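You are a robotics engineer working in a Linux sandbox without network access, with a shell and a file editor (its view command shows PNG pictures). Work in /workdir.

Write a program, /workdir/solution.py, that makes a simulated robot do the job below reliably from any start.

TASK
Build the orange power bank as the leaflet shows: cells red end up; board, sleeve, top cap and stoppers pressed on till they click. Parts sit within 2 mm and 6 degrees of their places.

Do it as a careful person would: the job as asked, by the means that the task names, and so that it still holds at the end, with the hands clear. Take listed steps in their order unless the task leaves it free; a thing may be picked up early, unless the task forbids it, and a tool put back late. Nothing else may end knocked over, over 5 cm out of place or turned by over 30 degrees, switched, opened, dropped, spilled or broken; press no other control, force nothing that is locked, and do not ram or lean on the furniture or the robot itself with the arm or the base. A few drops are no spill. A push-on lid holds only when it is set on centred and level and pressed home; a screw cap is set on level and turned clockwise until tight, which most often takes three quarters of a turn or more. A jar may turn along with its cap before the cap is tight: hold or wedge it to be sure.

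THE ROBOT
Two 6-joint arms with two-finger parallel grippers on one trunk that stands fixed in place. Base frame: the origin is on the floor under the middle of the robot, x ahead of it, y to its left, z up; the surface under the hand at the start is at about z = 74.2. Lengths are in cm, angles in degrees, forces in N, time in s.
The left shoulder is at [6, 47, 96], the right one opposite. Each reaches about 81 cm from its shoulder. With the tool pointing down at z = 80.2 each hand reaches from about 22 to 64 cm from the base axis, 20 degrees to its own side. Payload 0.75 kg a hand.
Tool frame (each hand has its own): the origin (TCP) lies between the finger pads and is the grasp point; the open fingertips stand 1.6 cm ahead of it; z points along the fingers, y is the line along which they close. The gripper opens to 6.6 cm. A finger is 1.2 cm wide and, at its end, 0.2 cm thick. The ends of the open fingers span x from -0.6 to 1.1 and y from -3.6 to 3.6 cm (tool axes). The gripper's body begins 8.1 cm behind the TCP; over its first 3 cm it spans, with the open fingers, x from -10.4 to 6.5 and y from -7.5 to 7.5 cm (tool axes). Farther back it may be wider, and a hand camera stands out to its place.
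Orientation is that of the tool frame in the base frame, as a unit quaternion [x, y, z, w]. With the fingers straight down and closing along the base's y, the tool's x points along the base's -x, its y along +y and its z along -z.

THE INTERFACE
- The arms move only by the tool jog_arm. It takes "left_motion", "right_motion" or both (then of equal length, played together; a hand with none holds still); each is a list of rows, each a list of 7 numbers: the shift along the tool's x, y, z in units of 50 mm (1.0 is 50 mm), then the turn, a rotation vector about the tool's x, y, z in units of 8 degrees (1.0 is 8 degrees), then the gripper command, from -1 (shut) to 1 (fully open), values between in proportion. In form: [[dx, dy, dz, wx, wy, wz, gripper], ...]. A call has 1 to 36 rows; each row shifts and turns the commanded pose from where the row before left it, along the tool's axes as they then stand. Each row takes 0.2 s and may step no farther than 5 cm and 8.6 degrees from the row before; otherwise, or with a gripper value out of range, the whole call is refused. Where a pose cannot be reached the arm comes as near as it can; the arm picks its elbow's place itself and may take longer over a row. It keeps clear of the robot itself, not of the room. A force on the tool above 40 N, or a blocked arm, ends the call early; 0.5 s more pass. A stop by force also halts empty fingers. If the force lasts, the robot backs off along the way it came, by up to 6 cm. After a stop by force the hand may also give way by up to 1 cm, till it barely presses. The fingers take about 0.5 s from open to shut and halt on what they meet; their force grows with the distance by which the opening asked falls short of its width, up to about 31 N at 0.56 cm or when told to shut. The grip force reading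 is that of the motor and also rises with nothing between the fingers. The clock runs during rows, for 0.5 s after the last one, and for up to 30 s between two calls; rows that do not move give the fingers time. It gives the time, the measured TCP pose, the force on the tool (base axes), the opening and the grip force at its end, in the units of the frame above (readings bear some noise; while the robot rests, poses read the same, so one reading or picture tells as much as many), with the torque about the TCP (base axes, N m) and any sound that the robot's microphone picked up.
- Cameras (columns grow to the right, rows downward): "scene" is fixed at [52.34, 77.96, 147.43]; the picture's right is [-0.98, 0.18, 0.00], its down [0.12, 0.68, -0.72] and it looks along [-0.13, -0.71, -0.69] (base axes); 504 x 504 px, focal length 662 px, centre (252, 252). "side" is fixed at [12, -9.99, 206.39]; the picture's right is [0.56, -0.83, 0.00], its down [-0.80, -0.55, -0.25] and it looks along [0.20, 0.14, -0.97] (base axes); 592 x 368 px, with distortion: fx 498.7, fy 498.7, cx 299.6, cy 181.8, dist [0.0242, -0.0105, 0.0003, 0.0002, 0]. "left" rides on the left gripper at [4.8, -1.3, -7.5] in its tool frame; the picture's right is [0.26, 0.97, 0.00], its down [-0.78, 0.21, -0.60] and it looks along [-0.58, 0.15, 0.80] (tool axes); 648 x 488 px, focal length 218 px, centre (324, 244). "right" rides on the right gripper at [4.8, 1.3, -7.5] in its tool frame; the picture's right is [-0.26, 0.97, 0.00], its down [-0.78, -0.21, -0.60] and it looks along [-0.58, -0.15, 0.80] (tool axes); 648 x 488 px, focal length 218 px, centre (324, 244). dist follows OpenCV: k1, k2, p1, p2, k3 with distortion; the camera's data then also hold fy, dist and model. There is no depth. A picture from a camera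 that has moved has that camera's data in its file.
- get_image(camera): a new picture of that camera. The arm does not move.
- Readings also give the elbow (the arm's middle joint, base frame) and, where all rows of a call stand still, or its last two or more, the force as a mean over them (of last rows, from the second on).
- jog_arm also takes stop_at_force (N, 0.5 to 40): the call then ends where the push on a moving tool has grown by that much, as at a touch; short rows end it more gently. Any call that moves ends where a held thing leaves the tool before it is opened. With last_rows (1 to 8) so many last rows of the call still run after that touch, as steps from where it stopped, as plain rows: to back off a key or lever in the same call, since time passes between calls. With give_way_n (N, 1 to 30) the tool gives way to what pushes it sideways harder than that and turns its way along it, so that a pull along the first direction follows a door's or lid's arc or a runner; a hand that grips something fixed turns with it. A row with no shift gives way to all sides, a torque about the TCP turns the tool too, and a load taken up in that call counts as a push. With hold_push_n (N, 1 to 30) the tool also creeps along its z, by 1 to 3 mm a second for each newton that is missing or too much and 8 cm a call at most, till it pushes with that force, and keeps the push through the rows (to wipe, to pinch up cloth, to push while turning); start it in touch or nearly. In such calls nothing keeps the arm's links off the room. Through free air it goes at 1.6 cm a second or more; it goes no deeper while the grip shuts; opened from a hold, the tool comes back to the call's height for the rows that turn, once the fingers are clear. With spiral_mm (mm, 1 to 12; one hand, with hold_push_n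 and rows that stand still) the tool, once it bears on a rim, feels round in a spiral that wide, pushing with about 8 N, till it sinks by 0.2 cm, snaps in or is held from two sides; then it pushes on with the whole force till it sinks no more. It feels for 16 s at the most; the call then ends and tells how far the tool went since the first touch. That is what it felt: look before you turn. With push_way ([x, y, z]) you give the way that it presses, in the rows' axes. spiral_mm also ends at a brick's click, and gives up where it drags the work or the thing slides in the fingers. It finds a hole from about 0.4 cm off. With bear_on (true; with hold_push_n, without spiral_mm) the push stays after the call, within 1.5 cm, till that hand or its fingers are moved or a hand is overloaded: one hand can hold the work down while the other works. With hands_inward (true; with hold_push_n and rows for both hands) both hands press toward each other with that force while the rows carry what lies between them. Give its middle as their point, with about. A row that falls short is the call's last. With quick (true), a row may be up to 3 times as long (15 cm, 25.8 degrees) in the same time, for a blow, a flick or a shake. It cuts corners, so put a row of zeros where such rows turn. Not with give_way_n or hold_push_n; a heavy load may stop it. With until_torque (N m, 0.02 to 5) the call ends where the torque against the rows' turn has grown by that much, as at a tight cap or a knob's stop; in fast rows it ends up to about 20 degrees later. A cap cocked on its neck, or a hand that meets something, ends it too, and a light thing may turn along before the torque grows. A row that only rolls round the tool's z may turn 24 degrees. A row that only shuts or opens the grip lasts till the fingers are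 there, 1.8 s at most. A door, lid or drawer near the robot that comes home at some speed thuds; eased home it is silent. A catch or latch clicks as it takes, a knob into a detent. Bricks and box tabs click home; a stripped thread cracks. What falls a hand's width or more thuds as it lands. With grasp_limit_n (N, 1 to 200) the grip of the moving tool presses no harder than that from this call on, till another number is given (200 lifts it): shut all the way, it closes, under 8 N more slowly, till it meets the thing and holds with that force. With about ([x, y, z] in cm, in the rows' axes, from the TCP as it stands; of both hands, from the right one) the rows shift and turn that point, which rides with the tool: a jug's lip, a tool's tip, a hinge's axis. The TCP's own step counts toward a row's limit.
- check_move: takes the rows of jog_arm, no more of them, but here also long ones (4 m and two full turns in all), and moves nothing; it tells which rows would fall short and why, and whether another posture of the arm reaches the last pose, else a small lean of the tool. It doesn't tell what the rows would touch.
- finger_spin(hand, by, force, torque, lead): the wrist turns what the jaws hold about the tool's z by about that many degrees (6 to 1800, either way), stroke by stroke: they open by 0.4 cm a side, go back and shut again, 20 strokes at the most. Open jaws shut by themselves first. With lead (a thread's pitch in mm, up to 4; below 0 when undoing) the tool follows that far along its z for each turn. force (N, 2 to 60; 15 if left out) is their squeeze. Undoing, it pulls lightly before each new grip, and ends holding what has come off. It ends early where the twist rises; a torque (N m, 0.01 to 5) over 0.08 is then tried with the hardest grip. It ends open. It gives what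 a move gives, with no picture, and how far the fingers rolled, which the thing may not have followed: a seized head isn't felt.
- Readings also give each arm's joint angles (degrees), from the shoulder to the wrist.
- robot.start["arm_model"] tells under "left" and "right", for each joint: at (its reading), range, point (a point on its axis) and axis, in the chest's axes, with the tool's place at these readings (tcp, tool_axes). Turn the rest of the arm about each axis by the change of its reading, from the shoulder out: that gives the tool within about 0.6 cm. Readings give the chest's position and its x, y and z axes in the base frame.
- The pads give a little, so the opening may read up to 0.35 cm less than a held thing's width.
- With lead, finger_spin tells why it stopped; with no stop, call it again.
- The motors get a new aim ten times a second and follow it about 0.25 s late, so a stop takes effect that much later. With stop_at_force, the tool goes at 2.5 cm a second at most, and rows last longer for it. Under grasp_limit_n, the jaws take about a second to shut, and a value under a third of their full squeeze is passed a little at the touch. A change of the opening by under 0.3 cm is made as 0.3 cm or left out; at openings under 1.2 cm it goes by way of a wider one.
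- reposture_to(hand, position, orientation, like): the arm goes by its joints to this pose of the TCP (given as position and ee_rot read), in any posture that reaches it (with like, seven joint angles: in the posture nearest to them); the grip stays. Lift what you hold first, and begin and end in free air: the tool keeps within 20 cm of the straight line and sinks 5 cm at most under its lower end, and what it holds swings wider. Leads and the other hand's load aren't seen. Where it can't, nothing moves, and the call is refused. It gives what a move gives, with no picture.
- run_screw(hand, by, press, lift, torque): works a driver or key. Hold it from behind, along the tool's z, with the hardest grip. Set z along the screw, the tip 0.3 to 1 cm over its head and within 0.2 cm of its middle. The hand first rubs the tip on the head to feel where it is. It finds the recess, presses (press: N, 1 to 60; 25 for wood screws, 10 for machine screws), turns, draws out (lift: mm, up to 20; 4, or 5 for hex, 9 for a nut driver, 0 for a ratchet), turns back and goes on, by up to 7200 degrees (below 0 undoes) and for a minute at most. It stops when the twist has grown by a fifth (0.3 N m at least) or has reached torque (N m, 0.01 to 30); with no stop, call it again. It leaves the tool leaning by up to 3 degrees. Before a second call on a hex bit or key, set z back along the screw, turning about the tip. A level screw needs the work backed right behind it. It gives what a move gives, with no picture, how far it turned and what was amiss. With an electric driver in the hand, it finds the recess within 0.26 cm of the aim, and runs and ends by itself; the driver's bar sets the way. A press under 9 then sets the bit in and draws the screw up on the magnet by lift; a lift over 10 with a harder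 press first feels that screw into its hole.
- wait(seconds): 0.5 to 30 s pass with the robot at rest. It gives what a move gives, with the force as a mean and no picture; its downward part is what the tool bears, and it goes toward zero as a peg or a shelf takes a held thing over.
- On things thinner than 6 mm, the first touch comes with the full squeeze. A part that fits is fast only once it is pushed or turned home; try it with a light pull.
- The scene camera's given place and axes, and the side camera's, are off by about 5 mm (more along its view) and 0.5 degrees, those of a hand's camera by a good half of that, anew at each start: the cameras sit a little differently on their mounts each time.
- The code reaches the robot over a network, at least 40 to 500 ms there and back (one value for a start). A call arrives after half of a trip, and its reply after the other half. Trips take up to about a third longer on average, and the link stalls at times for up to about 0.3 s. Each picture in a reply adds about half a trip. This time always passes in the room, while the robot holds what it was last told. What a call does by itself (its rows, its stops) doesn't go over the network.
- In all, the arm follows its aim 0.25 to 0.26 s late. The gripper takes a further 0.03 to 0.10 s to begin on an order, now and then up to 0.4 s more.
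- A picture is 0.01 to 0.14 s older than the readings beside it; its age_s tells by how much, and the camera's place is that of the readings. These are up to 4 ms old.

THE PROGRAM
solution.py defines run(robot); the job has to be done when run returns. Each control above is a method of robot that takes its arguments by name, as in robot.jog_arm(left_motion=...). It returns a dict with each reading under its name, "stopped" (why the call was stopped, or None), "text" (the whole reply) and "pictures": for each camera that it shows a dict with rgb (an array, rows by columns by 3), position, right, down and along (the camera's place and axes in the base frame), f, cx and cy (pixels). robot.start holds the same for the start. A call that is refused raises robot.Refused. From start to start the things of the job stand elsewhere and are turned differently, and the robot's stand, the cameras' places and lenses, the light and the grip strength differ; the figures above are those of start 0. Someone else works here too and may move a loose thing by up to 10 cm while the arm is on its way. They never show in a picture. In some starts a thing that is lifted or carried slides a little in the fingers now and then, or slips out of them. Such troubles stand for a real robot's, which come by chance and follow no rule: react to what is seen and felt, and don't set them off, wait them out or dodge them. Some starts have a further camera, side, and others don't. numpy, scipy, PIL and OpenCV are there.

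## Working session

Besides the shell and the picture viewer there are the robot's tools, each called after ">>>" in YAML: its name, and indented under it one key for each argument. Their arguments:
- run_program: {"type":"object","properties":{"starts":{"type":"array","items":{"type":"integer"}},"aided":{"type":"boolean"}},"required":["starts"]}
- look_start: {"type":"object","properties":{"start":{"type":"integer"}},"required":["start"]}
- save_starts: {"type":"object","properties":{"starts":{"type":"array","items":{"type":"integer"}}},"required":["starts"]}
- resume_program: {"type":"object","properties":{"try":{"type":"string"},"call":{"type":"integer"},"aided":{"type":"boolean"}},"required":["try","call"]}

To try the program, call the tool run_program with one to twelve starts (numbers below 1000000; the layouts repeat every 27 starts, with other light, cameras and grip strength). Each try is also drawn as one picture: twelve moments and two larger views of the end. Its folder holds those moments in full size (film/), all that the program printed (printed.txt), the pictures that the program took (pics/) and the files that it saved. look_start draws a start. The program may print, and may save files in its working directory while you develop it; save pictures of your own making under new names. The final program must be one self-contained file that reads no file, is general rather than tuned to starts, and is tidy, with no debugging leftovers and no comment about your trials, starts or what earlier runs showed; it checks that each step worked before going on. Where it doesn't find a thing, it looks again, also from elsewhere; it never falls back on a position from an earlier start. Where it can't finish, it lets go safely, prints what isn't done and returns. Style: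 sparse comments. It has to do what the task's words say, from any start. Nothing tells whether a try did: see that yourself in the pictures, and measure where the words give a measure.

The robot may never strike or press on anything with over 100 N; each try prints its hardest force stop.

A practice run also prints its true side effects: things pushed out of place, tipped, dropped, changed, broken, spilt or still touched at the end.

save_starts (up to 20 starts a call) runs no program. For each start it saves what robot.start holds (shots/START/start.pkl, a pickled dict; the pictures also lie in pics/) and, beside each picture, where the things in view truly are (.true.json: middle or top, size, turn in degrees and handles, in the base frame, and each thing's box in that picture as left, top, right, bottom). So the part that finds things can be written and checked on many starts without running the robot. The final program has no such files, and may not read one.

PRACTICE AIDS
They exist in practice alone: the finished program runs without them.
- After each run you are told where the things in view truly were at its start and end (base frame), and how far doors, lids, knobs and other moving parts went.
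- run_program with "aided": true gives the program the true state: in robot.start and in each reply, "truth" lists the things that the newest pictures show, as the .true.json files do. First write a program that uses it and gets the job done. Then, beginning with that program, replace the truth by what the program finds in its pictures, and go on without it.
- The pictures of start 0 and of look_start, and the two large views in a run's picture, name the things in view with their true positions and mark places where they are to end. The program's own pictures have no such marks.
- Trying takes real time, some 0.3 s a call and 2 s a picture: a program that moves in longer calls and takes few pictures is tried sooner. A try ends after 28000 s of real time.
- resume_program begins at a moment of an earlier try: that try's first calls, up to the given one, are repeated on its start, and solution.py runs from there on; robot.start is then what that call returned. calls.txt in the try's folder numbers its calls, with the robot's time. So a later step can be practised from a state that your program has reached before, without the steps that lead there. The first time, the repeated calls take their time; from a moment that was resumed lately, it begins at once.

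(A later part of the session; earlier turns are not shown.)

```bash
cd /workdir && cat src/f_calib.py src/g_plan.py
```

```text
from e_vision import *  #DEV


# ---------------------------------------------------------------- calibration

def features(view):
    """Keypoints of the picture laid out on the table: pixels, places, descriptors and sizes."""
    side, scale = 800, (pos(view.pose)[2] - MAT_Z) / 240
    corner = pos(view.pose)[:2] + view.pose[:2, 2] * scale * 200 - side / 2 * scale
    grey = cv2.cvtColor(view.rgb, cv2.COLOR_RGB2GRAY)
    flat, seen, H = view.laid_on(shift(*corner, MAT_Z + 0.8), scale, (side, side), grey)
    sift = cv2.SIFT_create(1200, contrastThreshold=0.012, enable_precise_upscale=True)
    points = {(round(k.pt[0], 1), round(k.pt[1], 1)): cv2.KeyPoint(*k.pt, k.size, 0, k.response, k.octave)
              for k in sift.detect(flat, cv2.erode(seen.astype(np.uint8), np.ones((7, 7)))) if k.size < 20}
    points, marks = sift.compute(flat, list(points.values()))
    if len(points) < 10:
        return None
    at = np.array([k.pt for k in points])
    pixels = np.c_[at, np.ones(len(at))] @ H.T
    return (pixels[:, :2] / pixels[:, 2:], corner + at * scale, np.sqrt(marks / marks.sum(1, keepdims=True)),
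            np.log([k.size * scale for k in points]))


def matches(a, b, matrix):
    likeness = a[2] @ b[2].T
    likeness[(cdist(a[1], b[1]) > 9) | (np.abs(a[3][:, None] - b[3]) > 0.4)] = 0
    i, j = np.arange(len(likeness)), likeness.argmax(1)
    best, mutual = likeness[i, j], likeness.argmax(0)[j] == i
    likeness[i, j] = 0
    good = mutual & (best > 0.88) & (1 - best < 0.64 * (1 - likeness.max(1)))
    i, j = i[good], j[good]
    if len(i) < 10:
        return []
    _, inliers = cv2.findEssentialMat(a[0][i], b[0][j], matrix, cv2.RANSAC, 0.99, 1.0, 200)
    if inliers is None or np.count_nonzero(inliers) < 10:
        return []
    return [(m, n) for m, n, good in zip(i, j, inliers.ravel()) if good]


def tracks(views):
    """Points seen in three pictures or more: each sighting's picture, point and pixel, and rough places."""
    found = [features(view) for view in views]
    pairs = [(a, b) for a, b in itertools.combinations(range(len(views)), 2) if found[a] and found[b]]
    track_of = {}
    for a, b in sorted(pairs, key=lambda p: norm(pos(views[p[0]].pose) - pos(views[p[1]].pose))):
        for i, j in matches(found[a], found[b], views[a].matrix):
            one, other = track_of.setdefault((a, i), {a: i}), track_of.setdefault((b, j), {b: j})
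            if not one.keys() & other.keys():
                one.update(other)
                track_of.update(dict.fromkeys(other.items(), one))
    chains = list({id(t): t for t in track_of.values() if len(t) >= 3}.values())
    if len(chains) < 40:
        raise Failed("too little is seen to calibrate the arm")
    view, point, pixel = map(np.array, zip(*[(a, n, found[a][0][i]) for n, t in enumerate(chains) for a, i in t.items()]))
    places = np.array([[*np.mean([found[a][1][i] for a, i in t.items()], 0), MAT_Z + 0.8] for t in chains])
    return view, point, pixel, places


def cameras(arm, errors, readings):
    """Gives the arm these errors. Returns its camera's poses, and how they move with each error."""
    poses = []
    for step in np.eye(len(errors) + 1, len(errors)) * 1e-5:
        arm.set_errors(errors + step)
        poses.append(arm.true_pose(readings) @ arm.mount)
    return poses[-1], np.moveaxis(gap(poses[-1], np.array(poses[:-1])), 0, -1) / 1e-5


def calibrate(arm, views, known=()):
    """Finds the arm's errors from its pictures of the table, so that they also agree with known pictures."""
    view, point, pixel, places = tracks([*views, *known])
    lenses = np.array([v.matrix for v in [*views, *known]])[view]
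    readings, errors = np.array([v.q for v in views]), arm.errors
    spread = ERROR_SPREAD * np.where(np.isin(np.arange(len(errors)), PLACE), 5 if known else 1, 1)

    def per_point(values):
        total = np.zeros((len(places),) + values.shape[1:])
        np.add.at(total, point, values)
        return total

    for k in range(20):
        poses, moves = cameras(arm, errors, readings)
        poses = np.array([*poses, *(v.pose for v in known)])
        moves = np.pad(moves, [(0, len(known)), (0, 0), (0, 0)])
        ray, R = places[point] - pos(poses)[view], poses[view, :3, :3]
        local = np.einsum("nji,nj->ni", R, ray)
        depth = np.maximum(local[:, 2:], 1)
        miss = lenses[:, 0, :1] * local[:, :2] / depth + lenses[:, :2, 2] - pixel
        lens = np.concatenate([np.tile(np.eye(2), (len(miss), 1, 1)), -(local[:, :2] / depth)[..., None]], 2)
        by_place = lenses[:, :1, :1] / depth[..., None] * lens @ R.transpose(0, 2, 1)
        by_error = np.concatenate([-by_place, np.cross(by_place, ray[:, None])], 2) @ moves[view]
        scale = max(0.4, 20 * 0.7 ** k)
        weight = (0.25 / (scale ** 2 + norm(miss) ** 2))[:, None, None]
        weighted = (weight * by_place).transpose(0, 2, 1)
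        solver = np.linalg.inv(per_point(weighted @ by_place) + 1e-3 * np.eye(3))
        link, pull = per_point(weighted @ by_error), per_point(weighted @ miss[..., None])
        H = (np.einsum("nij,nik->jk", weight * by_error, by_error, optimize=True)
             - np.einsum("nij,nik->jk", link, solver @ link, optimize=True) + np.diag(spread ** -2))
        g = (np.einsum("nij,ni->j", weight * by_error, miss) - np.einsum("nij,nik->j", solver @ link, pull)
             + errors / spread ** 2)
        step = -np.linalg.solve(H, g)
        errors = errors + step
        places -= np.clip((solver @ (pull + link @ step[:, None]))[..., 0], -3, 3)
    arm.set_errors(errors)
    arm.cal_info = (np.percentile(norm(miss), [50, 75]), len(places), H)  #DBG
    for v in views:
        v.place()
    if np.median(norm(miss)) > 1.0:
        raise Failed("the pictures do not agree with the arm's readings")


def level(arm, parts):
    """Lifts and tips the arm's frame, and the parts with it, till they stand on the mat."""
    drops = [gap(part.middle, resting(part.shape, part.pose, MAT_Z) @ shift(*part.shape.middle))[2] for part in parts]
    x, y, z = np.array([pos(part.middle) - arm.shoulder for part in parts]).T
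    rise, spread = np.c_[np.ones(len(z)), y, -x], ERROR_SPREAD[STAND]
    change = least_squares(lambda u: np.r_[(rise @ (u * spread) - drops) / 0.08, u], np.zeros(3), loss="soft_l1").x
    before, errors = arm.stand, arm.errors.copy()
    errors[STAND] += change * spread
    arm.set_errors(errors)
    for part in parts:
        part.pose = arm.stand @ inv(before) @ part.pose


def recalibrate(arm, views, parts):
    """Refines the arm's errors and the parts' poses together, by the parts' edges and the mat under them."""
    level(arm, parts)
    readings, errors = np.array([view.q for view in views]), arm.errors
    for k, slack in enumerate([0.3, 0.2, 0.1, 0, 0, 0]):
        _, moves = cameras(arm, errors, readings)
        for view in views:
            view.place()
        if k % 3 == 0:
            sights = [[edges_in_sight(part.shape, part.pose, view, solids_of(parts, part)) for view in views]
                      for part in parts]
        H, g, links = np.diag(ERROR_SPREAD ** -2), -errors / ERROR_SPREAD ** 2, []
        for part, sight in zip(parts, sights):
            rest = gap(part.middle, resting(part.shape, part.pose, MAT_Z) @ shift(*part.shape.middle))
            firm = np.array([0, 0, 1 / 0.01, 1 / 0.003, 1 / 0.003, 0]) ** 2
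            own = np.diag(4 + firm / (1 + norm(rest * [0, 0, 1, 4, 4, 0] / (0.05 + slack)) ** 4) ** 2)
            pull, link = own @ rest, 0
            for view, move, seen in zip(views, moves, sight):
                A, b, _, _ = edge_terms(view, part.pose, seen, pos(part.middle), slack)
                # The readings' own scatter bounds what one picture can tell.
                damping = np.linalg.inv(np.eye(6) + A * READING_SCATTER ** 2)
                A, b = damping @ A, damping @ b
                D = -np.vstack([move[:3] + np.cross(move[3:].T, pos(part.middle) - pos(view.pose)).T, move[3:]])
                own, pull, link = own + A, pull + b, link + A @ D
                H, g = H + D.T @ A @ D, g + D.T @ b
            solver = np.linalg.inv(own)
            H, g = H - link.T @ solver @ link, g - link.T @ solver @ pull
            links.append((solver @ pull, solver @ link))
        step = np.linalg.solve(H, g)
        errors = errors + step
        for part, (move, link) in zip(parts, links):
            part.pose = nudged(part.pose, pos(part.middle), move - link @ step)
    arm.set_errors(errors)
    arm.cal_H = H  #DBG
    for view in views:
        view.place()


READING_SCATTER = np.array([0.03, 0.03, 0.03, 0.002, 0.002, 0.002])
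from f_calib import *  #DEV


# ---------------------------------------------------------------- room for the hand

TIP = np.array([0.5, 0.0, 1.6])
BACK_OFF = 4.0


def finger_surface():
    z = np.array([1.6, 1.1, 0.5, -0.2, -1, -2, -3, -4, -5, -6, -7])
    low = np.interp(-z, [-1.6, -0.8, 0.6, 5.9], [-0.1, -0.6, -0.6, -2.0])
    high = np.interp(-z, [-1.6, 4.0, 4.6], [1.05, 2.15, 2.75])
    inner = np.interp(-z, [0.6, 5.9], [0, 0.5])
    outer = np.interp(-z, [-1.6, 4.4], [0.25, 2.35])
    return np.vstack([np.c_[low + (high - low) * t, y, z] for t in (0, 0.33, 0.67, 1) for y in (inner, outer)])


FINGER_SURFACE = finger_surface()
BODY_SURFACE = np.vstack([grid(np.linspace(-10.4, 6.5, 11), np.linspace(-7.5, 7.5, 9), [-8.1]),
                          prism(16.9, 15, -13, -10.5, at=(-1.95, 0)).surface(2.5),
                          prism(10, 10, -24, -16).surface(3.0), grid([4, 7.5], [-3, 0, 3], [-6.8])])


def hand_clouds(opening):
    """Points on the fingers and on the hand's body, each with the extra room that they need."""
    finger = FINGER_SURFACE + [0, opening / 2, 0]
    return [(np.vstack([finger, finger * [1, -1, 1]]), 0.0), (BODY_SURFACE, 0.6)]


def clearance(poses, clouds, solids, floor=None, enough=2.0):
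    """For each pose, the least distance of the clouds from the solids, counted up to what is enough."""
    room = np.full(len(poses), enough)
    for cloud, extra in clouds:
        points = apply(poses, cloud)
        middle = (cloud.min(0) + cloud.max(0)) / 2
        centres, radius = apply(poses, middle)[:, 0], norm(cloud - middle).max()
        lowest = points[..., 2].min(1)
        if floor is not None:
            room = np.minimum(room, lowest - floor - 1.3 * extra)
        for solid in solids:
            top = pos(solid.pose)[2] + np.abs(solid.pose[2, :3]) @ solid.half
            near = (np.maximum(solid.distance(centres) - radius, lowest - top) - extra < room) & (room > 0)
            if near.any():
                room[near] = np.minimum(room[near], solid.distance(points[near]).min(1) - extra)
    return room


def strain(arm, poses):
    """How awkward the poses are for the arm; infinite where it cannot take them."""
    q = np.nan_to_num(arm.readings_for(poses) / DEG, nan=999)
    inside = np.minimum(q - arm.limits[:, 0] / DEG, arm.limits[:, 1] / DEG - q).min(-1)
    able = (inside > 5) & (q[..., 2] > 22) & (q[..., 2] < 160) & (q[..., 4] > 15) & (np.abs(q[..., 3]) < 100)
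    lean = np.arccos(np.clip(-poses[..., 2, 2], -1, 1)) / DEG
    cost = ((lean / 25) ** 2 + np.maximum(42 - q[..., 2], 0) / 8 + np.maximum(40 - q[..., 4], 0) / 8
            + np.maximum(25 - inside, 0) / 15 + (q[..., 5] / 220) ** 2)
    return np.where(able, cost, np.inf)


def viewpoints(arm, place, distance, count, clouds, solids):
    """Poses that look at a place from different sides, from about that distance."""
    yaw, roll, lean, far = grid(np.arange(0, 360, 30) * DEG, span(0.5, 0.25), span(0.5, 0.25), (0, 4, 9, 16)).T
    poses = placed(*place, yaw) @ turn(0, roll) @ turn(1, lean) @ DOWN @ shift(z=-distance - far)
    costs = strain(arm, poses) / 2 + far
    poses, costs = poses[np.isfinite(costs)], costs[np.isfinite(costs)]
    eyes = pos(poses @ arm.mount)
    costs[clearance(poses, clouds, solids, MAT_Z) < 1.5] = np.inf
    costs += [6 * hidden(place[None], eye, [solid for solid in solids if 0.5 < solid.distance(place) < 8])[0]
              for eye in eyes]
    chosen = []
    while len(chosen) < count and np.isfinite(costs).any():
        chosen.append(costs.argmin())
        costs += 10 * np.exp(-(norm(unit(eyes - place) - unit(eyes[chosen[-1]] - place)) / 0.5) ** 2)
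    return poses[sorted(chosen, key=lambda k: arm.readings_for(poses[k])[5])]


def lifts(arm, T, room, margin):
    """Poses straight above one, or nearer to the shoulder where the arm's reach asks for it, with a clear way."""
    inward = unit((arm.shoulder - pos(T)) * [1, 1, 0])
    found, needed = [(0, T)], min(room(T[None]), margin) - 0.2
    for height in (2, 4, 7, 10, 14, 19):
        options = shift(*(np.outer([0, 0.25, 0.5], inward) + UP).T * height) @ T
        found += [(height, option) for option in options[np.isfinite(strain(arm, options))]
                  if room(blend(T, option, np.arange(0.5, height) / height)) > needed][:1]
    return found


def route(arm, goal, clouds, solids, floor, step, margin):
    """The lowest clear way to a pose, if there is one: up, across and down."""
    ends = [lifts(arm, T, lambda poses: clearance(poses, clouds, solids).min(), 0.5) for T in (arm.pose, goal)]
    for (up, A), (down, B) in sorted(itertools.product(*ends), key=lambda p: p[0][0] + p[1][0]):
        start, end = arm.readings_for(A), arm.readings_for(B)
        if not np.isfinite([start, end]).all():
            continue
        close = arm.true_pose(arm.sweep(start, end, 1.2))
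        if clearance(close, clouds, solids, floor).min() < margin:
            continue
        path = [arm.straight(arm.pose, A, 2.0), [start]] * (up > 0) + [arm.sweep(start, end, step)]
        path += [[end], arm.straight(B, goal, 2.0)] * (down > 0)
        path = np.vstack(path)
        if np.isfinite(path).all():
            return path
    return None


# ---------------------------------------------------------------- ways to hold the parts

# A pose of the tool in the part's frame. Only with a firm grasp is a part built in.
GRASP = np.dtype([("pose", float, (4, 4)), ("square", float, (4, 4)), ("width", float), ("opening", float),
                  ("cost", float), ("firm", bool), ("skew", float)])
Plan = collections.namedtuple("Plan", "cost grasp goal")
LEANS, ALL_ROUND = np.arange(-54, 55, 6), np.arange(-174, 181, 6)


def pinches(frames, leans, width, depths, gape=1.6, cost=0.0, firm=True):
    """Grasps that close along the y of a frame, from either side, the fingertips that deep beyond its origin."""
    frames = np.reshape(frames, (-1, 4, 4))
    index, flip, lean, depth = grid(range(len(frames)), (0, np.pi), np.array(leans) * DEG, depths).T
    grasps = np.zeros(len(index), GRASP).view(np.recarray)
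    grasps.pose = frames[index.astype(int)] @ turn(1, lean) @ turn(2, flip) @ DOWN @ shift(-0.45, 0, depth - TIP[2])
    grasps.square, grasps.width, grasps.opening, grasps.firm = grasps.pose, width, min(width + gape, WIDE), firm
    grasps.cost = cost + 20 * (depths[0] - depth)
    return grasps


def cell_grasps():
    """At the top, the better the less the camera looks along the cell, and at the middle."""
    yaws = np.arange(0, 180, 15) * DEG
    top = pinches(placed(0, 0, 5.9, yaws), ALL_ROUND, 1.8, [0.5], 2.0)
    eyes = unit(apply(top.pose, [4.8, 0, -7.4])[:, 0] - 6.5 * UP)
    top.cost = np.maximum(26 - np.arccos(eyes[:, 2]) / DEG, 0) / 1.5
    top.firm = top.pose[:, 2, 2] < -0.75
    return [top, pinches(placed(0, 0, 3.25, yaws), ALL_ROUND, 1.8, [0.5], 2.0, 1.0, False)]


def sleeve_grasps():
    """Across it, and on a narrow wall with one finger reaching in at either end."""
    x, y = grid((-3.61, 3.61), (-1.6, -1.1, -0.4, 0.4, 1.1, 1.6)).T
    leans = np.array([-58, -52, -45, -38, 38, 45, 52, 58])
    return [pinches(shift(z=7.7), span(24, 6), 5.2, [1.0]),
            pinches(shift([-2.7, 2.7], 0, 7.7), ALL_ROUND, 5.2, [1.0], cost=1.0, firm=False),
            pinches(placed(x, y, 7.9, np.pi / 2), leans, 0.18, [0.7], 2.2, 2.0, False),
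            pinches(placed(x, y, 0.8, np.pi / 2), leans + 180, 0.18, [0.7], 2.2, 2.0, False)]


@functools.cache
def grasps_for(shape):
    across = turn(2, np.pi / 2)
    return np.concatenate({
        CARRIER: lambda: [pinches(shift([-1.5, 0, 1.5], 0, 1.5), LEANS, 4.7, [0.7], 2.0)],
        CELL: cell_grasps,
        FRAME: lambda: [pinches(shift(z=0.55), LEANS, 4.7, [0.3, 0.1], 2.0),
                        pinches(shift([-2, 2], 0, 0.55), LEANS, 4.7, [0.3, 0.1], 2.0, 1.0, False)],
        BOARD: lambda: [pinches(shift(z=1.1) @ across, LEANS, 4.7, [0.45]),
                        pinches(shift([-2, 2], 0, 1.1), LEANS, 1.45, [0.45], cost=1.0, firm=False)],
        SLEEVE: sleeve_grasps,
        CAP: lambda: [pinches(shift(z=0.8), LEANS, 5.2, [0.24, 0.1, -0.1]),
                      pinches(shift([-2, 0, 2], 0, 0.7), LEANS, 5.2, [0.3], cost=0.5, firm=False)],
        STOPPER: lambda: [pinches(shift(z=0.9), ALL_ROUND, 1.8, [0.2, 0.1, 0, -0.12]),
                          pinches(shift(z=0.9) @ across, ALL_ROUND, 1.0, [0.2, 0.1, 0]),
                          pinches(shift(z=0.6) @ turn(0, np.pi / 2), ALL_ROUND, 1.2, [0.3, 0.15], cost=1.0, firm=False)],
    }[shape]()).view(np.recarray)


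def grasps_from_above(part, firm):
    """The grasps that suit the way the part lies. If they need not be firm, also some turned a little askew."""
    grasps = grasps_for(part.shape)
    up = part.pose[2, :3]
    axes = up @ grasps.pose[:, :3, :3]
    grasps = grasps[(axes[:, 2] < -0.45) & (np.abs(axes[:, 1]) < 0.55) & (grasps.firm >= firm)]
    if firm or part.shape is CELL and up[2] > 0.7:
        return grasps
    skews = np.array([0, -10, 10, -20, 20, -30, 30])
    skews, grasps = np.tile(skews, len(grasps)), np.repeat(grasps, len(skews))
    tips = shift(*apply(grasps.pose, TIP)[:, 0].T)
    grasps.pose = tips @ twist(np.outer(skews * DEG, np.r_[0, 0, 0, up])) @ inv(tips) @ grasps.pose
    grasps.opening = np.minimum(grasps.opening + np.abs(skews) / 25, WIDE)
    grasps.cost += np.abs(skews) / 4 + 3 * (skews != 0)
    grasps.skew = skews * DEG
    return grasps


def crowding(room):
    return np.where(room > 0.04, 0.8 / (np.abs(room) + 0.1), np.inf)


def foot(part):
    return min(solid.corners[:, 2].min() for solid in part.solids)


def best_goal(arm, places, width, costs, solids, release=(0.0,), bound=np.inf):
    """The best of the poses in which the hand may let a part go, at these heights above them: cost and index."""
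    costs = costs + (strain(arm, places) + strain(arm, raised(places, 3))) / 2
    clouds, best = hand_clouds(width + 0.6) + hand_clouds(max(width - 0.2, 0))[:1], None
    for k in np.argsort(costs)[:24]:
        if costs[k] + 0.3 >= bound:
            break
        poses = shift(z=release) @ places[k]
        if clearance(poses[:1], clouds, [], MAT_Z - 0.25)[0] > 0.2:
            total = costs[k] + np.min(crowding(clearance(poses, clouds, solids)) + np.array(release))
            if total < bound:
                bound, best = total, k
    return bound, best


def plan_move(arm, part, goals, solids, firm, release=(0.0,), goal_costs=0.0):
    """The best grasp for taking the part to one of the goals."""
    grasps = grasps_from_above(part, firm)
    picks = part.pose @ grasps.pose
    costs = (strain(arm, picks) + strain(arm, picks @ shift(z=-BACK_OFF)) + strain(arm, raised(picks, 2.5))) / 3
    costs += grasps.cost
    tipped = np.where(norm(goals[:, 2, :3] - part.pose[2, :3]) > 0.5, np.inf, 0)
    best = Plan(np.inf, None, None)
    for i in np.argsort(costs):
        grasp, cost = grasps[i], costs[i]
        if cost + np.min(goal_costs) + 1 >= best.cost:
            break
        way, clouds = picks[i] @ shift(z=[0, -1, -2.5, -BACK_OFF]), hand_clouds(grasp.opening)
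        if clearance(way, clouds, part.solids, foot(part) - 0.25).min() < 0.2:
            continue
        cost += crowding(clearance(way, clouds, solids).min())
        if cost < best.cost:
            total, k = best_goal(arm, goals @ grasp.pose, grasp.width, cost + goal_costs + (tipped if grasp.skew else 0),
                                 solids, release, best.cost)
            if k is not None:
                best = Plan(total, grasp, k)
    return best


def prospects(arm, shape, poses, solids):
    """How hard it will be for the arm to take a part on from each of these poses, which all lie alike."""
    grasps = grasps_for(shape)
    picks = poses[0] @ grasps.pose
    steep = np.minimum(-grasps.pose[:, 2, 2], -picks[:, 2, 2]) - 3 * np.abs(picks[:, 2, 1])
    near = steep > steep.max() - 0.12
    for hands in (picks[near], raised(grasps.pose[near], MAT_Z)):
        steep[near] -= 0.2 * (clearance(hands, hand_clouds(grasps.opening[near].max()), [], MAT_Z - 0.25) < 0.2)
    grasps = grasps[steep > steep.max() - 0.004]
    costs = strain(arm, poses[:, None] @ grasps.pose) + grasps.cost / 20
    picks = poses @ grasps.pose[costs.argmin(1)]
    room = np.minimum(*(clearance(picks @ shift(z=-back), hand_clouds(WIDE), solids) for back in (0, BACK_OFF)))
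    return np.minimum(costs.min(1) + crowding(room - 0.5), 25) + 70 * (1 - steep.max())
```

```bash
cd /workdir && cat src/h_hand.py src/i_table.py
```

```text
from g_plan import *  #DEV


# ---------------------------------------------------------------- handling

# Postures that show the whole mat, and that bend every joint enough to calibrate the arm.
SURVEY = np.array([
    [25, 14, 107, 18, 73, 4], [26, -2, 135, 32, 57, -7], [-4, -1, 133, 24, 48, -42], [37, 33, 78, -21, 84, -62],
    [34, 22, 100, -28, 77, -86], [27, 21, 102, -33, 47, -143], [53, 38, 68, -25, 64, -99], [49, 55, 40, -32, 85, -53],
    [56, 48, 53, 19, 89, 16], [45, 52, 46, 25, 76, 91], [43, 38, 69, -1, 41, 133], [47, 31, 82, 19, 45, 118],
    [27, 14, 112, 29, 41, 75], [3, 2, 119, 9, 38, 134]]) * DEG


class Hand(Arm):
    """An arm that looks, and that keeps itself and what it holds clear of the things on the table."""

    def __init__(self, robot, side, table):
        super().__init__(robot, side)
        self.table = table
        self.held = self.hold = self.grasp = self.view = None

    def look(self):
        self.view = View(self, self.robot.get_image(camera=self.side)["pictures"][self.side])
        if self.held:
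            self.held.pose = self.pose @ self.hold
        log_view(self, self.view)  #DBG
        return self.view

    def clouds(self):
        clouds = hand_clouds(max(self.grip, self.opening))
        if self.held:
            clouds.append((apply(self.hold, self.held.shape.surface), 0.0))
        return clouds

    def travel(self, goal, margin=1.2):
        """Goes to a pose; on long ways with more room, and with an empty hand above the cells' height."""
        ways = [(MAT_Z, margin)]
        if norm(gap(self.pose, goal)[:2]) > 7:
            ways.insert(0, (MAT_Z, 1.9) if self.held else (MAT_Z + 6.5, 1.2))
        for floor, room in ways:
            path = route(self, goal, self.clouds(), self.table.solids(self.held), floor, 2.2 if self.held else 4, room)
            if path is not None:
                if not self.follow(path, rest=1):
                    raise Failed("the arm was stopped on its way")
                return
        raise NoWay("there is no clear way")

    def park(self):
        self.travel(shift(22, 35 * np.sign(self.shoulder[1]), 110) @ DOWN)

    def survey(self, lift):
        """Pictures of the whole table, with the shoulder lifted by that angle."""
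        postures = SURVEY - lift * np.eye(6)[1]
        self.grip = WIDE
        self.travel(self.true_pose(postures[0]))
        views = [self.look()]
        for q in postures[1:]:
            if not self.follow(self.sweep(self.q, q, 4), rest=1):
                raise Failed("the arm was stopped on its way")
            views.append(self.look())
        return views

    def look_round(self, place, distance, count):
        views = []
        for pose in viewpoints(self, place, distance, count, self.clouds(), self.table.solids(self.held)):
            with contextlib.suppress(NoWay):
                self.travel(pose)
            views.append(self.look())
            if self.held:
                self.view.free = self.view.without(self.held.solids)
        return views

    def close_in(self, goal, point, way, tolerance=0.1):
        """Covers the last centimetre to a pose along a way, correcting as it goes."""
        place, bias = apply(goal, point)[0], self.bias
        if not self.line(self.poised(goal, point, -way)):
            raise Failed("the hand met something")
        self.nudge(point, place - 0.5 * way)
        for _ in range(3):
            miss = self.nudge(point, place)
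            if norm(miss) < tolerance:
                break
        if miss @ way < -0.3:
            self.bias = bias
        return miss

    def sink(self, depth):
        """Goes straight down, that far or till it is held up."""
        goal = raised(self.pose, -depth)
        for _ in range(3):
            before = pos(self.pose)[2]
            if self.line(goal, 0.45, learn=0, stop_at_force=14) or before - pos(self.pose)[2] < 0.3:
                break
            if pos(self.pose)[2] < pos(goal)[2] + 0.3 or self.held and not self.pinching():
                break

    def see(self, part):
        """Corrects a loose part's pose by a close picture."""
        view, others = self.look(), self.table.solids(part)
        upright_cell = part.shape is CELL and part.pose[2, 2] > 0.7
        spread = [0.6, 0.6, 0.04, 0.01, 0.01, 0.01 if upright_cell else 0.2]
        result = fit(part.shape, part.pose, [view], spread, others, 0.5)
        if result.support < 0.62:
            guesses = variants(part.shape, part.pose, [0] if upright_cell else span(20, 5))
            shifts = grid(span(1.4, 0.1), span(1.4, 0.1), [0])
            result = max(result, locate(part.shape, guesses, shifts, 0.1, [view], spread, others), key=merit)
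        show(view, part.shape, result, others, "see", part.pose)  #DBG
        if result.support < 0.45 or result.count < 20:
            raise Failed(f"the {part.shape.name} is not where it was")
        part.pose = result.pose

    def pinching(self):
        """Whether the fingers stand as far apart as the grasp is wide."""
        return self.opening > 0.05 and -0.45 < self.opening - self.grasp.width < 0.25 + 4 * abs(self.grasp.skew)

    def see_held(self):
        """Finds how the part sits in the fingers. Tells whether it was seen there."""
        view, part = self.look(), self.held
        if not self.pinching():
            return False
        # It can slide up or down between the pads, and swing about the line on which they close.
        others, across = self.table.solids(part), view.tool[:3, 1]
        ahead = unit(np.cross(across, UP))
        pivot = make_pose(apply(view.tool, TIP - 0.5 * UP)[0], np.c_[ahead, across, np.cross(ahead, across)])
        spread = [0.07, 0.05, 0.15, 0.02, 0.1, 0.02]
        result = fit(part.shape, part.pose, [view], spread, others, 0.15, pivot)
        if result.support < 0.68:
            guesses = pivot @ turn(1, span(36, 4) * DEG) @ inv(pivot) @ part.pose
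            shifts = grid(span(0.3, 0.1), span(0.1, 0.1), span(1.2, 0.1)) @ pivot[:3, :3].T
            slipped = locate(part.shape, guesses, shifts, 0.1, [view], spread, others, pivot)
            slide = gap(part.middle, slipped.pose @ shift(*part.shape.middle))
            if merit(slipped) > merit(result) + 1 + 4 * norm(slide[:3]) + 10 * norm(slide[3:]):
                result = slipped
        show(view, part.shape, result, others, "held", part.pose)  #DBG
        if result.support < 0.45:
            return False
        part.pose, self.hold = result.pose, inv(view.tool) @ result.pose
        return True

    def pick(self, part, grasp):
        self.grip = grasp.opening
        for _ in range(2):
            before = part.pose
            self.travel(part.pose @ grasp.pose @ shift(z=-BACK_OFF))
            self.see(part)
            if norm(gap(before @ grasp.pose, part.pose @ grasp.pose)[:3]) < 0.5:
                break
        goal = part.pose @ grasp.pose
        miss = self.close_in(goal, TIP, goal[:3, 2])
        seen, self.grasp = untwist(inv(self.pose) @ goal), grasp
        if norm(miss) < 0.45:
            self.set_grip(0)
        note("  grip", miss, seen[3:] / DEG, self.opening, self.grip_force, "bias", self.bias / DEG)  #DBG
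        if not self.pinching():
            self.set_grip(grasp.opening)
            self.line(self.pose @ shift(z=-BACK_OFF))
            raise Failed(f"the fingers missed the {part.shape.name}")
        # The fingers centre the part and, unless it sticks askew, turn it square.
        if self.opening < grasp.width + 0.02:
            grasp.pose, grasp.skew = grasp.square, 0
        self.held, self.hold = part, twist(seen * [1, 0, 1, 0, 1, 0]) @ inv(grasp.pose)
        if not self.line(raised(self.pose, 2.5)) or not (self.pinching() if grasp.skew else self.see_held()):
            raise Failed(f"the {part.shape.name} did not come up with the hand")

    def release(self, gape):
        """Opens the fingers a little and backs away."""
        part, self.held = self.held, None
        part.pose = self.pose @ self.hold
        self.set_grip(max(self.opening, self.grasp.width) + gape)
        self.line(self.pose @ shift(z=-2.0))
        self.grip = WIDE if self.grasp.width > 0.5 else self.grip
        self.line(self.pose @ shift(z=1.5 - BACK_OFF))

    def put_down(self, goal):
        """Sets the held part down, unless it has slid in the fingers on the way. Tells whether it did."""
        part, hold = self.held, self.hold
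        self.travel(raised(goal, 2.0) @ inv(hold))
        if not self.grasp.skew:
            self.see_held()
        if norm(untwist(self.hold @ inv(hold))[3:]) > 8 * DEG:
            return False
        point = pos(self.hold @ shift(*part.shape.middle))
        self.close_in(raised(goal, 0.25) @ inv(self.hold), point, -UP, 0.25)
        self.nudge(point, self.place_of(point) - (pos(self.pose @ self.hold)[2] - pos(goal)[2] + 0.1) * UP, learn=0)
        self.release(1.8)
        part.pose, part.moves = resting(part.shape, part.pose, MAT_Z), part.moves + 1
        self.see(part)
        return True
from h_hand import *  #DEV


# ---------------------------------------------------------------- finding things

CORNER, SCALE, SIZE = np.array([14.0, -22.0]), 0.15, (400, 560)
MAT_SIZE = np.array([35.0, 50.0])
EASY_REACH = 41


def ramp(value, low, high):
    return np.clip((value - low) / (high - low), 0, 1)


def tint(view, grey, colour):
    """How much each pixel has of a colour, the mat's grey being known."""
    r, g, b = np.moveaxis(cv2.GaussianBlur(view.rgb.astype(np.float32), (0, 0), 0.7) / grey, -1, 0)
    light = (r + g + b) / 3
    r, g, b = (channel / (light + 0.1) for channel in (r, g, b))
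    return {"green": lambda: ramp(g - np.maximum(r, b), 0.04, 0.14),
            "orange": lambda: ramp(r - b, 0.4, 0.65) * ramp(g - b, 0.1, 0.2),
            "blue": lambda: ramp(b - g, 0.08, 0.2) * ramp(g - r, 0.55, 0.35),
            "pink": lambda: ramp(r - g, 0.1, 0.2) * ramp(g - b, 0.22, 0.14),
            "dark": lambda: ramp(light, 0.85, 0.5) * ramp(np.abs(r - b), 0.35, 0.2)}[colour]()


def corneredness(view, solids):
    free = cv2.erode(view.without(solids), np.ones((3, 3)))[..., None]
    x, y = (slope * free for slope in view.slope(0.7))
    size = norm(x) + norm(y) + 0.06
    xx, xy, yy = (cv2.GaussianBlur(np.sum(a * b, -1) / size ** 2, (0, 0), 3.5) for a, b in ((x, x), (x, y), (y, y)))
    return np.sqrt(np.maximum(xx + yy - np.hypot(xx - yy, 2 * xy), 0))


def chart(views, images, z, solids=()):
    """The mean of the images on a level plane, leaving out what the solids hide."""
    total = weights = 0
    xs, ys = (CORNER[k] + SCALE * np.arange(SIZE[k], dtype=np.float32) for k in (0, 1))
    for view, image in zip(views, images):
        flat, seen, _ = view.laid_on(shift(*CORNER, z), SCALE, SIZE, image, view.without(solids))
        x, y, height = pos(view.pose) - z * UP
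        weight = seen * height ** 2 / (height ** 2 + (xs - x) ** 2 + (ys[:, None] - y) ** 2) ** 2 * 400
        weight = weight.reshape(weight.shape + (1,) * (flat.ndim - 2))
        total, weights = total + weight * flat, weights + weight
    return (total / (weights + 0.02)).astype(np.float32)


def peaks(score, count, apart):
    """Places and pixels of the chart's highest peaks."""
    size = int(apart / SCALE) * 2 + 1
    rows, columns = np.nonzero((score == cv2.dilate(score, np.ones((size, size)))) & (score > 0))
    order = np.argsort(-score[rows, columns])[:count]
    return [(CORNER + SCALE * np.array([j, i]), (i, j)) for i, j in zip(rows[order], columns[order])]


def edge_field(image, faint):
    """The way in which the edges run, as the cosine and sine of twice their angle; short where they are faint."""
    x, y = (cv2.Sobel(image, -1, k, 1 - k).reshape(image.shape) for k in (1, 0))
    return np.sum([x * x - y * y, 2 * x * y], -1) / (np.sum(x * x + y * y, -1) + faint ** 2)


def footprints(layer, length, width, count):
    """Where a rectangle stands out in a chart, of a tint by its area, of colours by its outline: score, place, yaw."""
    side = span(np.hypot(length, width) / 2 + 1.5, SCALE)
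    points = np.stack(np.broadcast_arrays(side, side[:, None], 0), -1)
    yaws = np.arange(0, 180, 6) * DEG if abs(length - width) > 0.1 else np.zeros(1)
    block = prism(length, width, -9, 9, 0.3 if len(yaws) > 1 else length / 2)
    distances = np.float32([block.moved(turn(2, yaw)).distance(points) for yaw in yaws])
    if layer.ndim == 2:
        areas = [(np.float32(d < 0), np.clip(0.75 - np.abs(d - 0.75), 0, 0.4)) for d in distances]
        scores = [cv2.filter2D(layer, -1, inside / inside.sum() - 0.7 * around / around.sum()) for inside, around in areas]
    else:
        lines = edge_field(layer, 80)
        rims = [edge_field(np.tanh(d / 0.15)[..., None], 2) for d in distances]
        scores = [sum(cv2.filter2D(line, -1, kernel) for line, kernel in zip(lines, rim)) / np.hypot(*rim).sum()
                  for rim in rims]
    best, which = np.max(scores, 0), np.argmax(scores, 0)
    return [(best[at], place, yaws[which[at]]) for place, at in peaks(best, count, min(length, width) * 0.8)]


def nearest_views(views, place, count=5):
    seen = [view for view in views if view.shows(view.project(place[None]))[0]]
    return sorted(seen, key=lambda view: norm(pos(view.pose) - place))[:count]


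def find_leaflet(views, mat):
    """The leaflet leans back beyond the mat; its print is sharp on the plane where it stands."""
    greys = [view.rgb.mean(2, dtype=np.float32) for view in views]
    prints = [np.tanh((cv2.GaussianBlur(g, (0, 0), 1.5) - cv2.GaussianBlur(g, (0, 0), 5)) / 10) for g in greys]

    def sharpness(foot):
        plane = foot @ shift(y=-18) @ turn(1, np.pi / 2) @ turn(2, np.pi / 2)
        flats = np.array([flat * seen for flat, seen, _ in
                          (view.laid_on(plane, 0.4, (90, 45), image) for view, image in zip(views, prints))])
        return np.sum(flats.sum(0) ** 2 - (flats ** 2).sum(0))

    beyond, yaw = grid(np.arange(1, 15, 0.7), span(9, 3) * DEG).T
    feet = placed(mat[0] + MAT_SIZE[0] / 2 + beyond, mat[1], MAT_Z, yaw) @ turn(1, LEAFLET_LEAN)
    return prism(4, MAT_SIZE[1] + 4, 0, 28, at=(2, 0)).moved(max(feet, key=sharpness))


LEAFLET_LEAN = 20 * DEG
UPRIGHT, ON_FACE, ON_END, ON_HEAD = np.eye(4), turn(0, np.pi / 2), turn(1, np.pi / 2), turn(0, np.pi)
# How many there are of a shape, how they may lie, and at what share of their height they show best.
Kind = collections.namedtuple("Kind", "count lies plainest")
KIT = {SLEEVE: Kind(1, [ON_FACE, UPRIGHT, ON_END], 1.0), CELL: Kind(6, [UPRIGHT, ON_FACE], 0.55),
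       CARRIER: Kind(1, [UPRIGHT], 1.0), CAP: Kind(1, [UPRIGHT], 1.0), FRAME: Kind(1, [UPRIGHT], 0.7),
       BOARD: Kind(1, [UPRIGHT], 0.3), STOPPER: Kind(2, [UPRIGHT, ON_END, ON_HEAD], 0.6)}
ROBOT = [prism(30, 140, 60, 88)] + [prism(16, 16, 70, 104, 8, at=(6, y)) for y in (47, -47)]


def stopper_poses(place):
    return [lying(STOPPER, lie, place, yaw * DEG) for lie in KIT[STOPPER].lies
            for yaw in range(0, 360 if lie is ON_END else 180, 12)]


def top_end_up(pose, views):
    """The lying sleeve's pose with the right end as its top: the lettering is nearer to that end."""
    spots = grid(span(2.4, 0.1), [2.6 * np.sign(pose[2, 1])], 4.35 + span(2.2, 0.1))
    side = 0
    for view in views:
        pixels = view.project(apply(pose, spots))
        if view.shows(pixels).mean() > 0.9:
            colour = lookup(view.rgb, pixels).astype(float)
            pale = colour[:, 2] / (colour[:, 0] + 1)
            side += ramp(pale - np.median(pale), 0.08, 0.25) * view.shows(pixels) @ (spots[:, 2] - 4.35)
    return pose if side >= 0 else pose @ shift(z=8.7) @ turn(1, np.pi)


class Table:
    """What is known of the parts and of the things round them."""

    def __init__(self):
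        self.parts, self.foams, self.room = [], [], list(ROBOT)
        self.grey = self.stack = self.views = None
        self.mat = CORNER + SCALE * np.array(SIZE) / 2
        self.levelled = False
        self.ruled_out = []

    def solids(self, *but):
        """All that is in the way, but these parts. The things of the other job lie low, right of the mat."""
        edge = min([self.mat[1] - MAT_SIZE[1] / 2 - 2.5] + [pos(part.middle)[1] - 6.5 for part in self.parts])
        other_job = prism(MAT_SIZE[0], 40, MAT_Z, MAT_Z + 2.2, at=(self.mat[0], edge - 20))
        return solids_of(self.parts, *but) + self.foams + self.room + [other_job]

    def of(self, shape):
        return [part for part in self.parts if part.shape is shape]

    def loose(self, shape):
        return [part for part in self.of(shape) if part.seat is None]

    def built(self):
        return [part for part in self.parts if part.seat is not None]

    def move_stack(self, pose):
        self.stack = placed(*pos(pose)[:2], MAT_Z, yaw_of(pose))
        for part in self.built():
            part.pose = self.stack @ part.seat

    def find_room(self, views):
        """Finds the mat and its leaflet, and leaves room for the next leaflet and for a wall on the left."""
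        colours = chart(views, [view.rgb.astype(np.float32) for view in views], MAT_Z)
        middle = colours[150:380, 110:240].reshape(-1, 3)
        self.grey = np.median(middle[np.ptp(middle, axis=1) < 0.2 * middle.mean(1)], 0)
        r, g, b = np.moveaxis(colours / self.grey, -1, 0)
        matlike = (np.abs(r - b) < 0.04) & (np.abs(r - g) < 0.04) & (np.abs(g - 1) < 0.3)
        self.mat = peaks(cv2.blur(matlike.astype(np.float32), tuple((MAT_SIZE / SCALE).astype(int))), 1, 5)[0][0]
        far, right = self.mat + MAT_SIZE * [0.5, -0.5]
        other_leaflet = prism(4, 45, 0, 28, at=(2, -25.5)).moved(shift(far + 1, right, MAT_Z) @ turn(1, LEAFLET_LEAN))
        wall = prism(200, 40, MAT_Z, MAT_Z + 90, at=(self.mat[0], right + MAT_SIZE[1] + 43))
        self.room = ROBOT + [find_leaflet(views, self.mat), other_leaflet, wall]

    def find_foams(self, views):
        images = [tint(view, self.grey, "pink") for view in views]
        self.foams = []
        for height, least in ((1.85, 40), (0.8, 2)):
            pink = chart(views, images, MAT_Z + height, solids_of(self.parts) + self.foams) > 0.5
            pink = cv2.morphologyEx(pink.astype(np.uint8), cv2.MORPH_OPEN, np.ones((5, 5)))
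            for contour in cv2.findContours(pink, cv2.RETR_EXTERNAL, cv2.CHAIN_APPROX_SIMPLE)[0]:
                middle, size, yaw = cv2.minAreaRect(contour)
                place, size = CORNER + SCALE * np.array(middle), SCALE * (np.array(size) + 1)
                if size.prod() > least and (np.abs(place - self.mat) < MAT_SIZE / 2).all():
                    self.foams.append(prism(*size, 0, height).moved(placed(*place, MAT_Z, yaw * DEG)))

    def free_spots(self, part, shoulders):
        """Places on the mat to put a part, within easy reach of these shoulders, and what speaks against each."""
        places = self.mat + grid(span(15, 1.5), span(22.5, 1.5))
        points = np.c_[places, np.full(len(places), MAT_Z + 0.5)]
        room = np.min([solid.distance(points) for solid in self.solids(part)]
                      + [*(MAT_SIZE / 2 + 1.5 - np.abs(places - self.mat)).T], 0)
        radius = norm(part.shape.size if part.shape is SLEEVE or part.pose[2, 2] < 0.7 else part.shape.size[:2]) / 2
        costs = np.where(room > 0.65 * radius + 1, 4 / np.maximum(room - 0.85 * radius, 0.5), np.inf)
        costs += norm(places - pos(part.pose)[:2]) / 30
        for shoulder in shoulders:
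            costs += np.maximum(np.abs(norm(places - shoulder[:2]) - EASY_REACH) - 7, 0) / (1 if part.shape is CARRIER else 3)
        if self.built():
            costs += np.maximum(15 - norm(places - pos(self.stack)[:2]), 0) / 2
        chosen = []
        for k in np.argsort(costs):
            if len(chosen) < 6 and np.isfinite(costs[k]) and all(norm(places[k] - places[j]) > 4 for j in chosen):
                chosen.append(k)
        return places[chosen], costs[chosen]

    def in_bounds(self, place):
        near_mat = (np.abs(place - self.mat) < MAT_SIZE / 2 + [9, 11]).all()
        return near_mat and min(solid.distance(np.r_[place, MAT_Z + 0.5]) for solid in self.room) > 1

    def stopper_hints(self, views, count):
        solids = solids_of(self.parts) + self.foams
        layer = chart(views, [corneredness(view, solids) for view in views], MAT_Z + 0.7, solids)
        places = [place for place, _ in peaks(cv2.GaussianBlur(layer, (0, 0), 2), 120, 1.5)
                  if self.in_bounds(place) and all(norm(place - other) > 1.5 for other in self.ruled_out)]
        places.sort(key=lambda place: place[1] < self.mat[1] - MAT_SIZE[1] / 2 - 1)
        return [stopper_poses(place) for place in places[:count]]

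    def hints(self, shape, views, count, lies, floor=MAT_Z):
        """Places where a part of this shape may be, the likeliest first, each with poses to try there."""
        if shape is STOPPER:
            return self.stopper_hints(views, count)
        images = [tint(view, self.grey, shape.colour) if shape.colour else np.float32(view.rgb) for view in views]
        found = []
        for lie in lies:
            size = np.abs(lie[:3, :3]) @ shape.size
            layer = chart(views, images, floor + KIT[shape].plainest * size[2], solids_of(self.parts))
            for score, place, yaw in footprints(layer, *size[:2], count + 8):
                pose = lying(shape, lie, place, yaw, floor)
                if shape is CELL:
                    poses = [pose, pose @ shift(z=6.5) @ turn(1, np.pi)]
                else:
                    poses = variants(shape, pose, (-4, 0, 4), (0, -9, 9, -18, 18) if shape is BOARD else (0,))
                if score > 0.15 and self.in_bounds(place):
                    found.append((score, poses))
        return [poses for _, poses in sorted(found, key=lambda entry: -entry[0])[:count]]

    def examine(self, shape, poses, views, within=0.75):
        """The best match for a part near one of the poses."""
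        heights = (-0.1, 0.15, 0.45, 0.8) if self.levelled else span(1.2, 0.3)
        near = nearest_views(views, apply(poses[0], shape.middle)[0])
        shifts = grid(span(within, 0.15), span(within, 0.15), (-0.2, 0) if shape is STOPPER else heights)
        tilt = 0.1 if shape in (BOARD, STOPPER) else 0.04
        result = locate(shape, poses, shifts, 0.15, near, [0.3, 0.3, 0.15, tilt, tilt, 0.1], self.solids(),
                        tries=6 if shape is STOPPER else 3)
        note("     hint", shape.name, apply(result.pose, shape.middle)[0], result.pose[2, :3], "%.2f %d" % result[1:3])  #DBG
        if shape is SLEEVE and abs(result.pose[2, 1]) > 0.7:
            return result._replace(pose=top_end_up(result.pose, near))
        return result if result.count > 40 else result._replace(support=0)

    def find(self, shape, views):
        """Adds the missing parts of this shape, as far as the pictures show them."""
        kind, results = KIT[shape], []
        wanted = kind.count - len(self.of(shape))
        for poses in self.hints(shape, views, wanted + 6, kind.lies) if wanted else []:
            results.append(self.examine(shape, poses, views))
            if sum(result.support > (0.72 if shape is STOPPER else 0.6) for result in results) >= wanted:
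                break
        for result in sorted(results, key=lambda result: -result.support):
            part = Part(shape, result.pose)
            apart = all(solid.distance(pos(part.middle)) > 0.1 for solid in solids_of(self.parts))
            if apart and result.support > 0.45 and len(self.of(shape)) < kind.count:
                self.parts.append(part)

    def is_gone(self, shape, pose, views, *parts):
        near = nearest_views(views, apply(pose, shape.middle)[0])
        result = fit(shape, pose, near, [0.3, 0.3, 0.05, 0.01, 0.01, 0.05], self.solids(*parts), 0.3)
        note("     there?", shape.name, pos(pose), "%.2f %d" % result[1:3])  #DBG
        return result.count > 40 and result.support < 0.42

    def find_stack(self, views):
        built = self.built()
        top = max((part for part in built if part.shape in (CARRIER, FRAME, SLEEVE, CAP)), key=lambda p: p.seat[2, 3])
        self.parts = [part for part in self.parts if part not in built]
        results = [self.examine(merged(built), [pose @ turn(2, a) @ inv(top.seat) for pose in poses for a in (0, np.pi)], views)
                   for poses in self.hints(top.shape, views, 4, [UPRIGHT], MAT_Z + top.seat[2, 3])]
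        self.parts += built
        best = max(results, key=merit, default=None)
        if best and best.support > 0.45:
            self.move_stack(best.pose)

    def update(self, views, held=None):
        """Drops the parts that are no longer where they were, and looks for all that is missing."""
        built, self.views = self.built(), views
        self.parts = [part for part in self.parts if part is held or part in built
                      or not self.is_gone(part.shape, part.pose, views, part)]
        if built and self.is_gone(merged(built), self.stack, views, *built):
            self.find_stack(views)
        for shape in KIT:
            if shape is STOPPER and len(views) == len(SURVEY):
                self.find_foams(views)
            self.find(shape, views)

    def inspect(self, stopper, views):
        """Judges a stopper anew by close pictures: so small a thing is easily mistaken from afar."""
        place = pos(stopper.middle)[:2]
        self.parts.remove(stopper)
        result = self.examine(STOPPER, stopper_poses(place), views, 1.5)
        for view in views: show(view, STOPPER, result, self.solids(), "inspect%d" % id(view), stopper.pose)  #DBG
        if result.support > 0.55:
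            stopper.pose, stopper.checked = result.pose, True
            self.parts.append(stopper)
        else:
            self.ruled_out.append(place)
```

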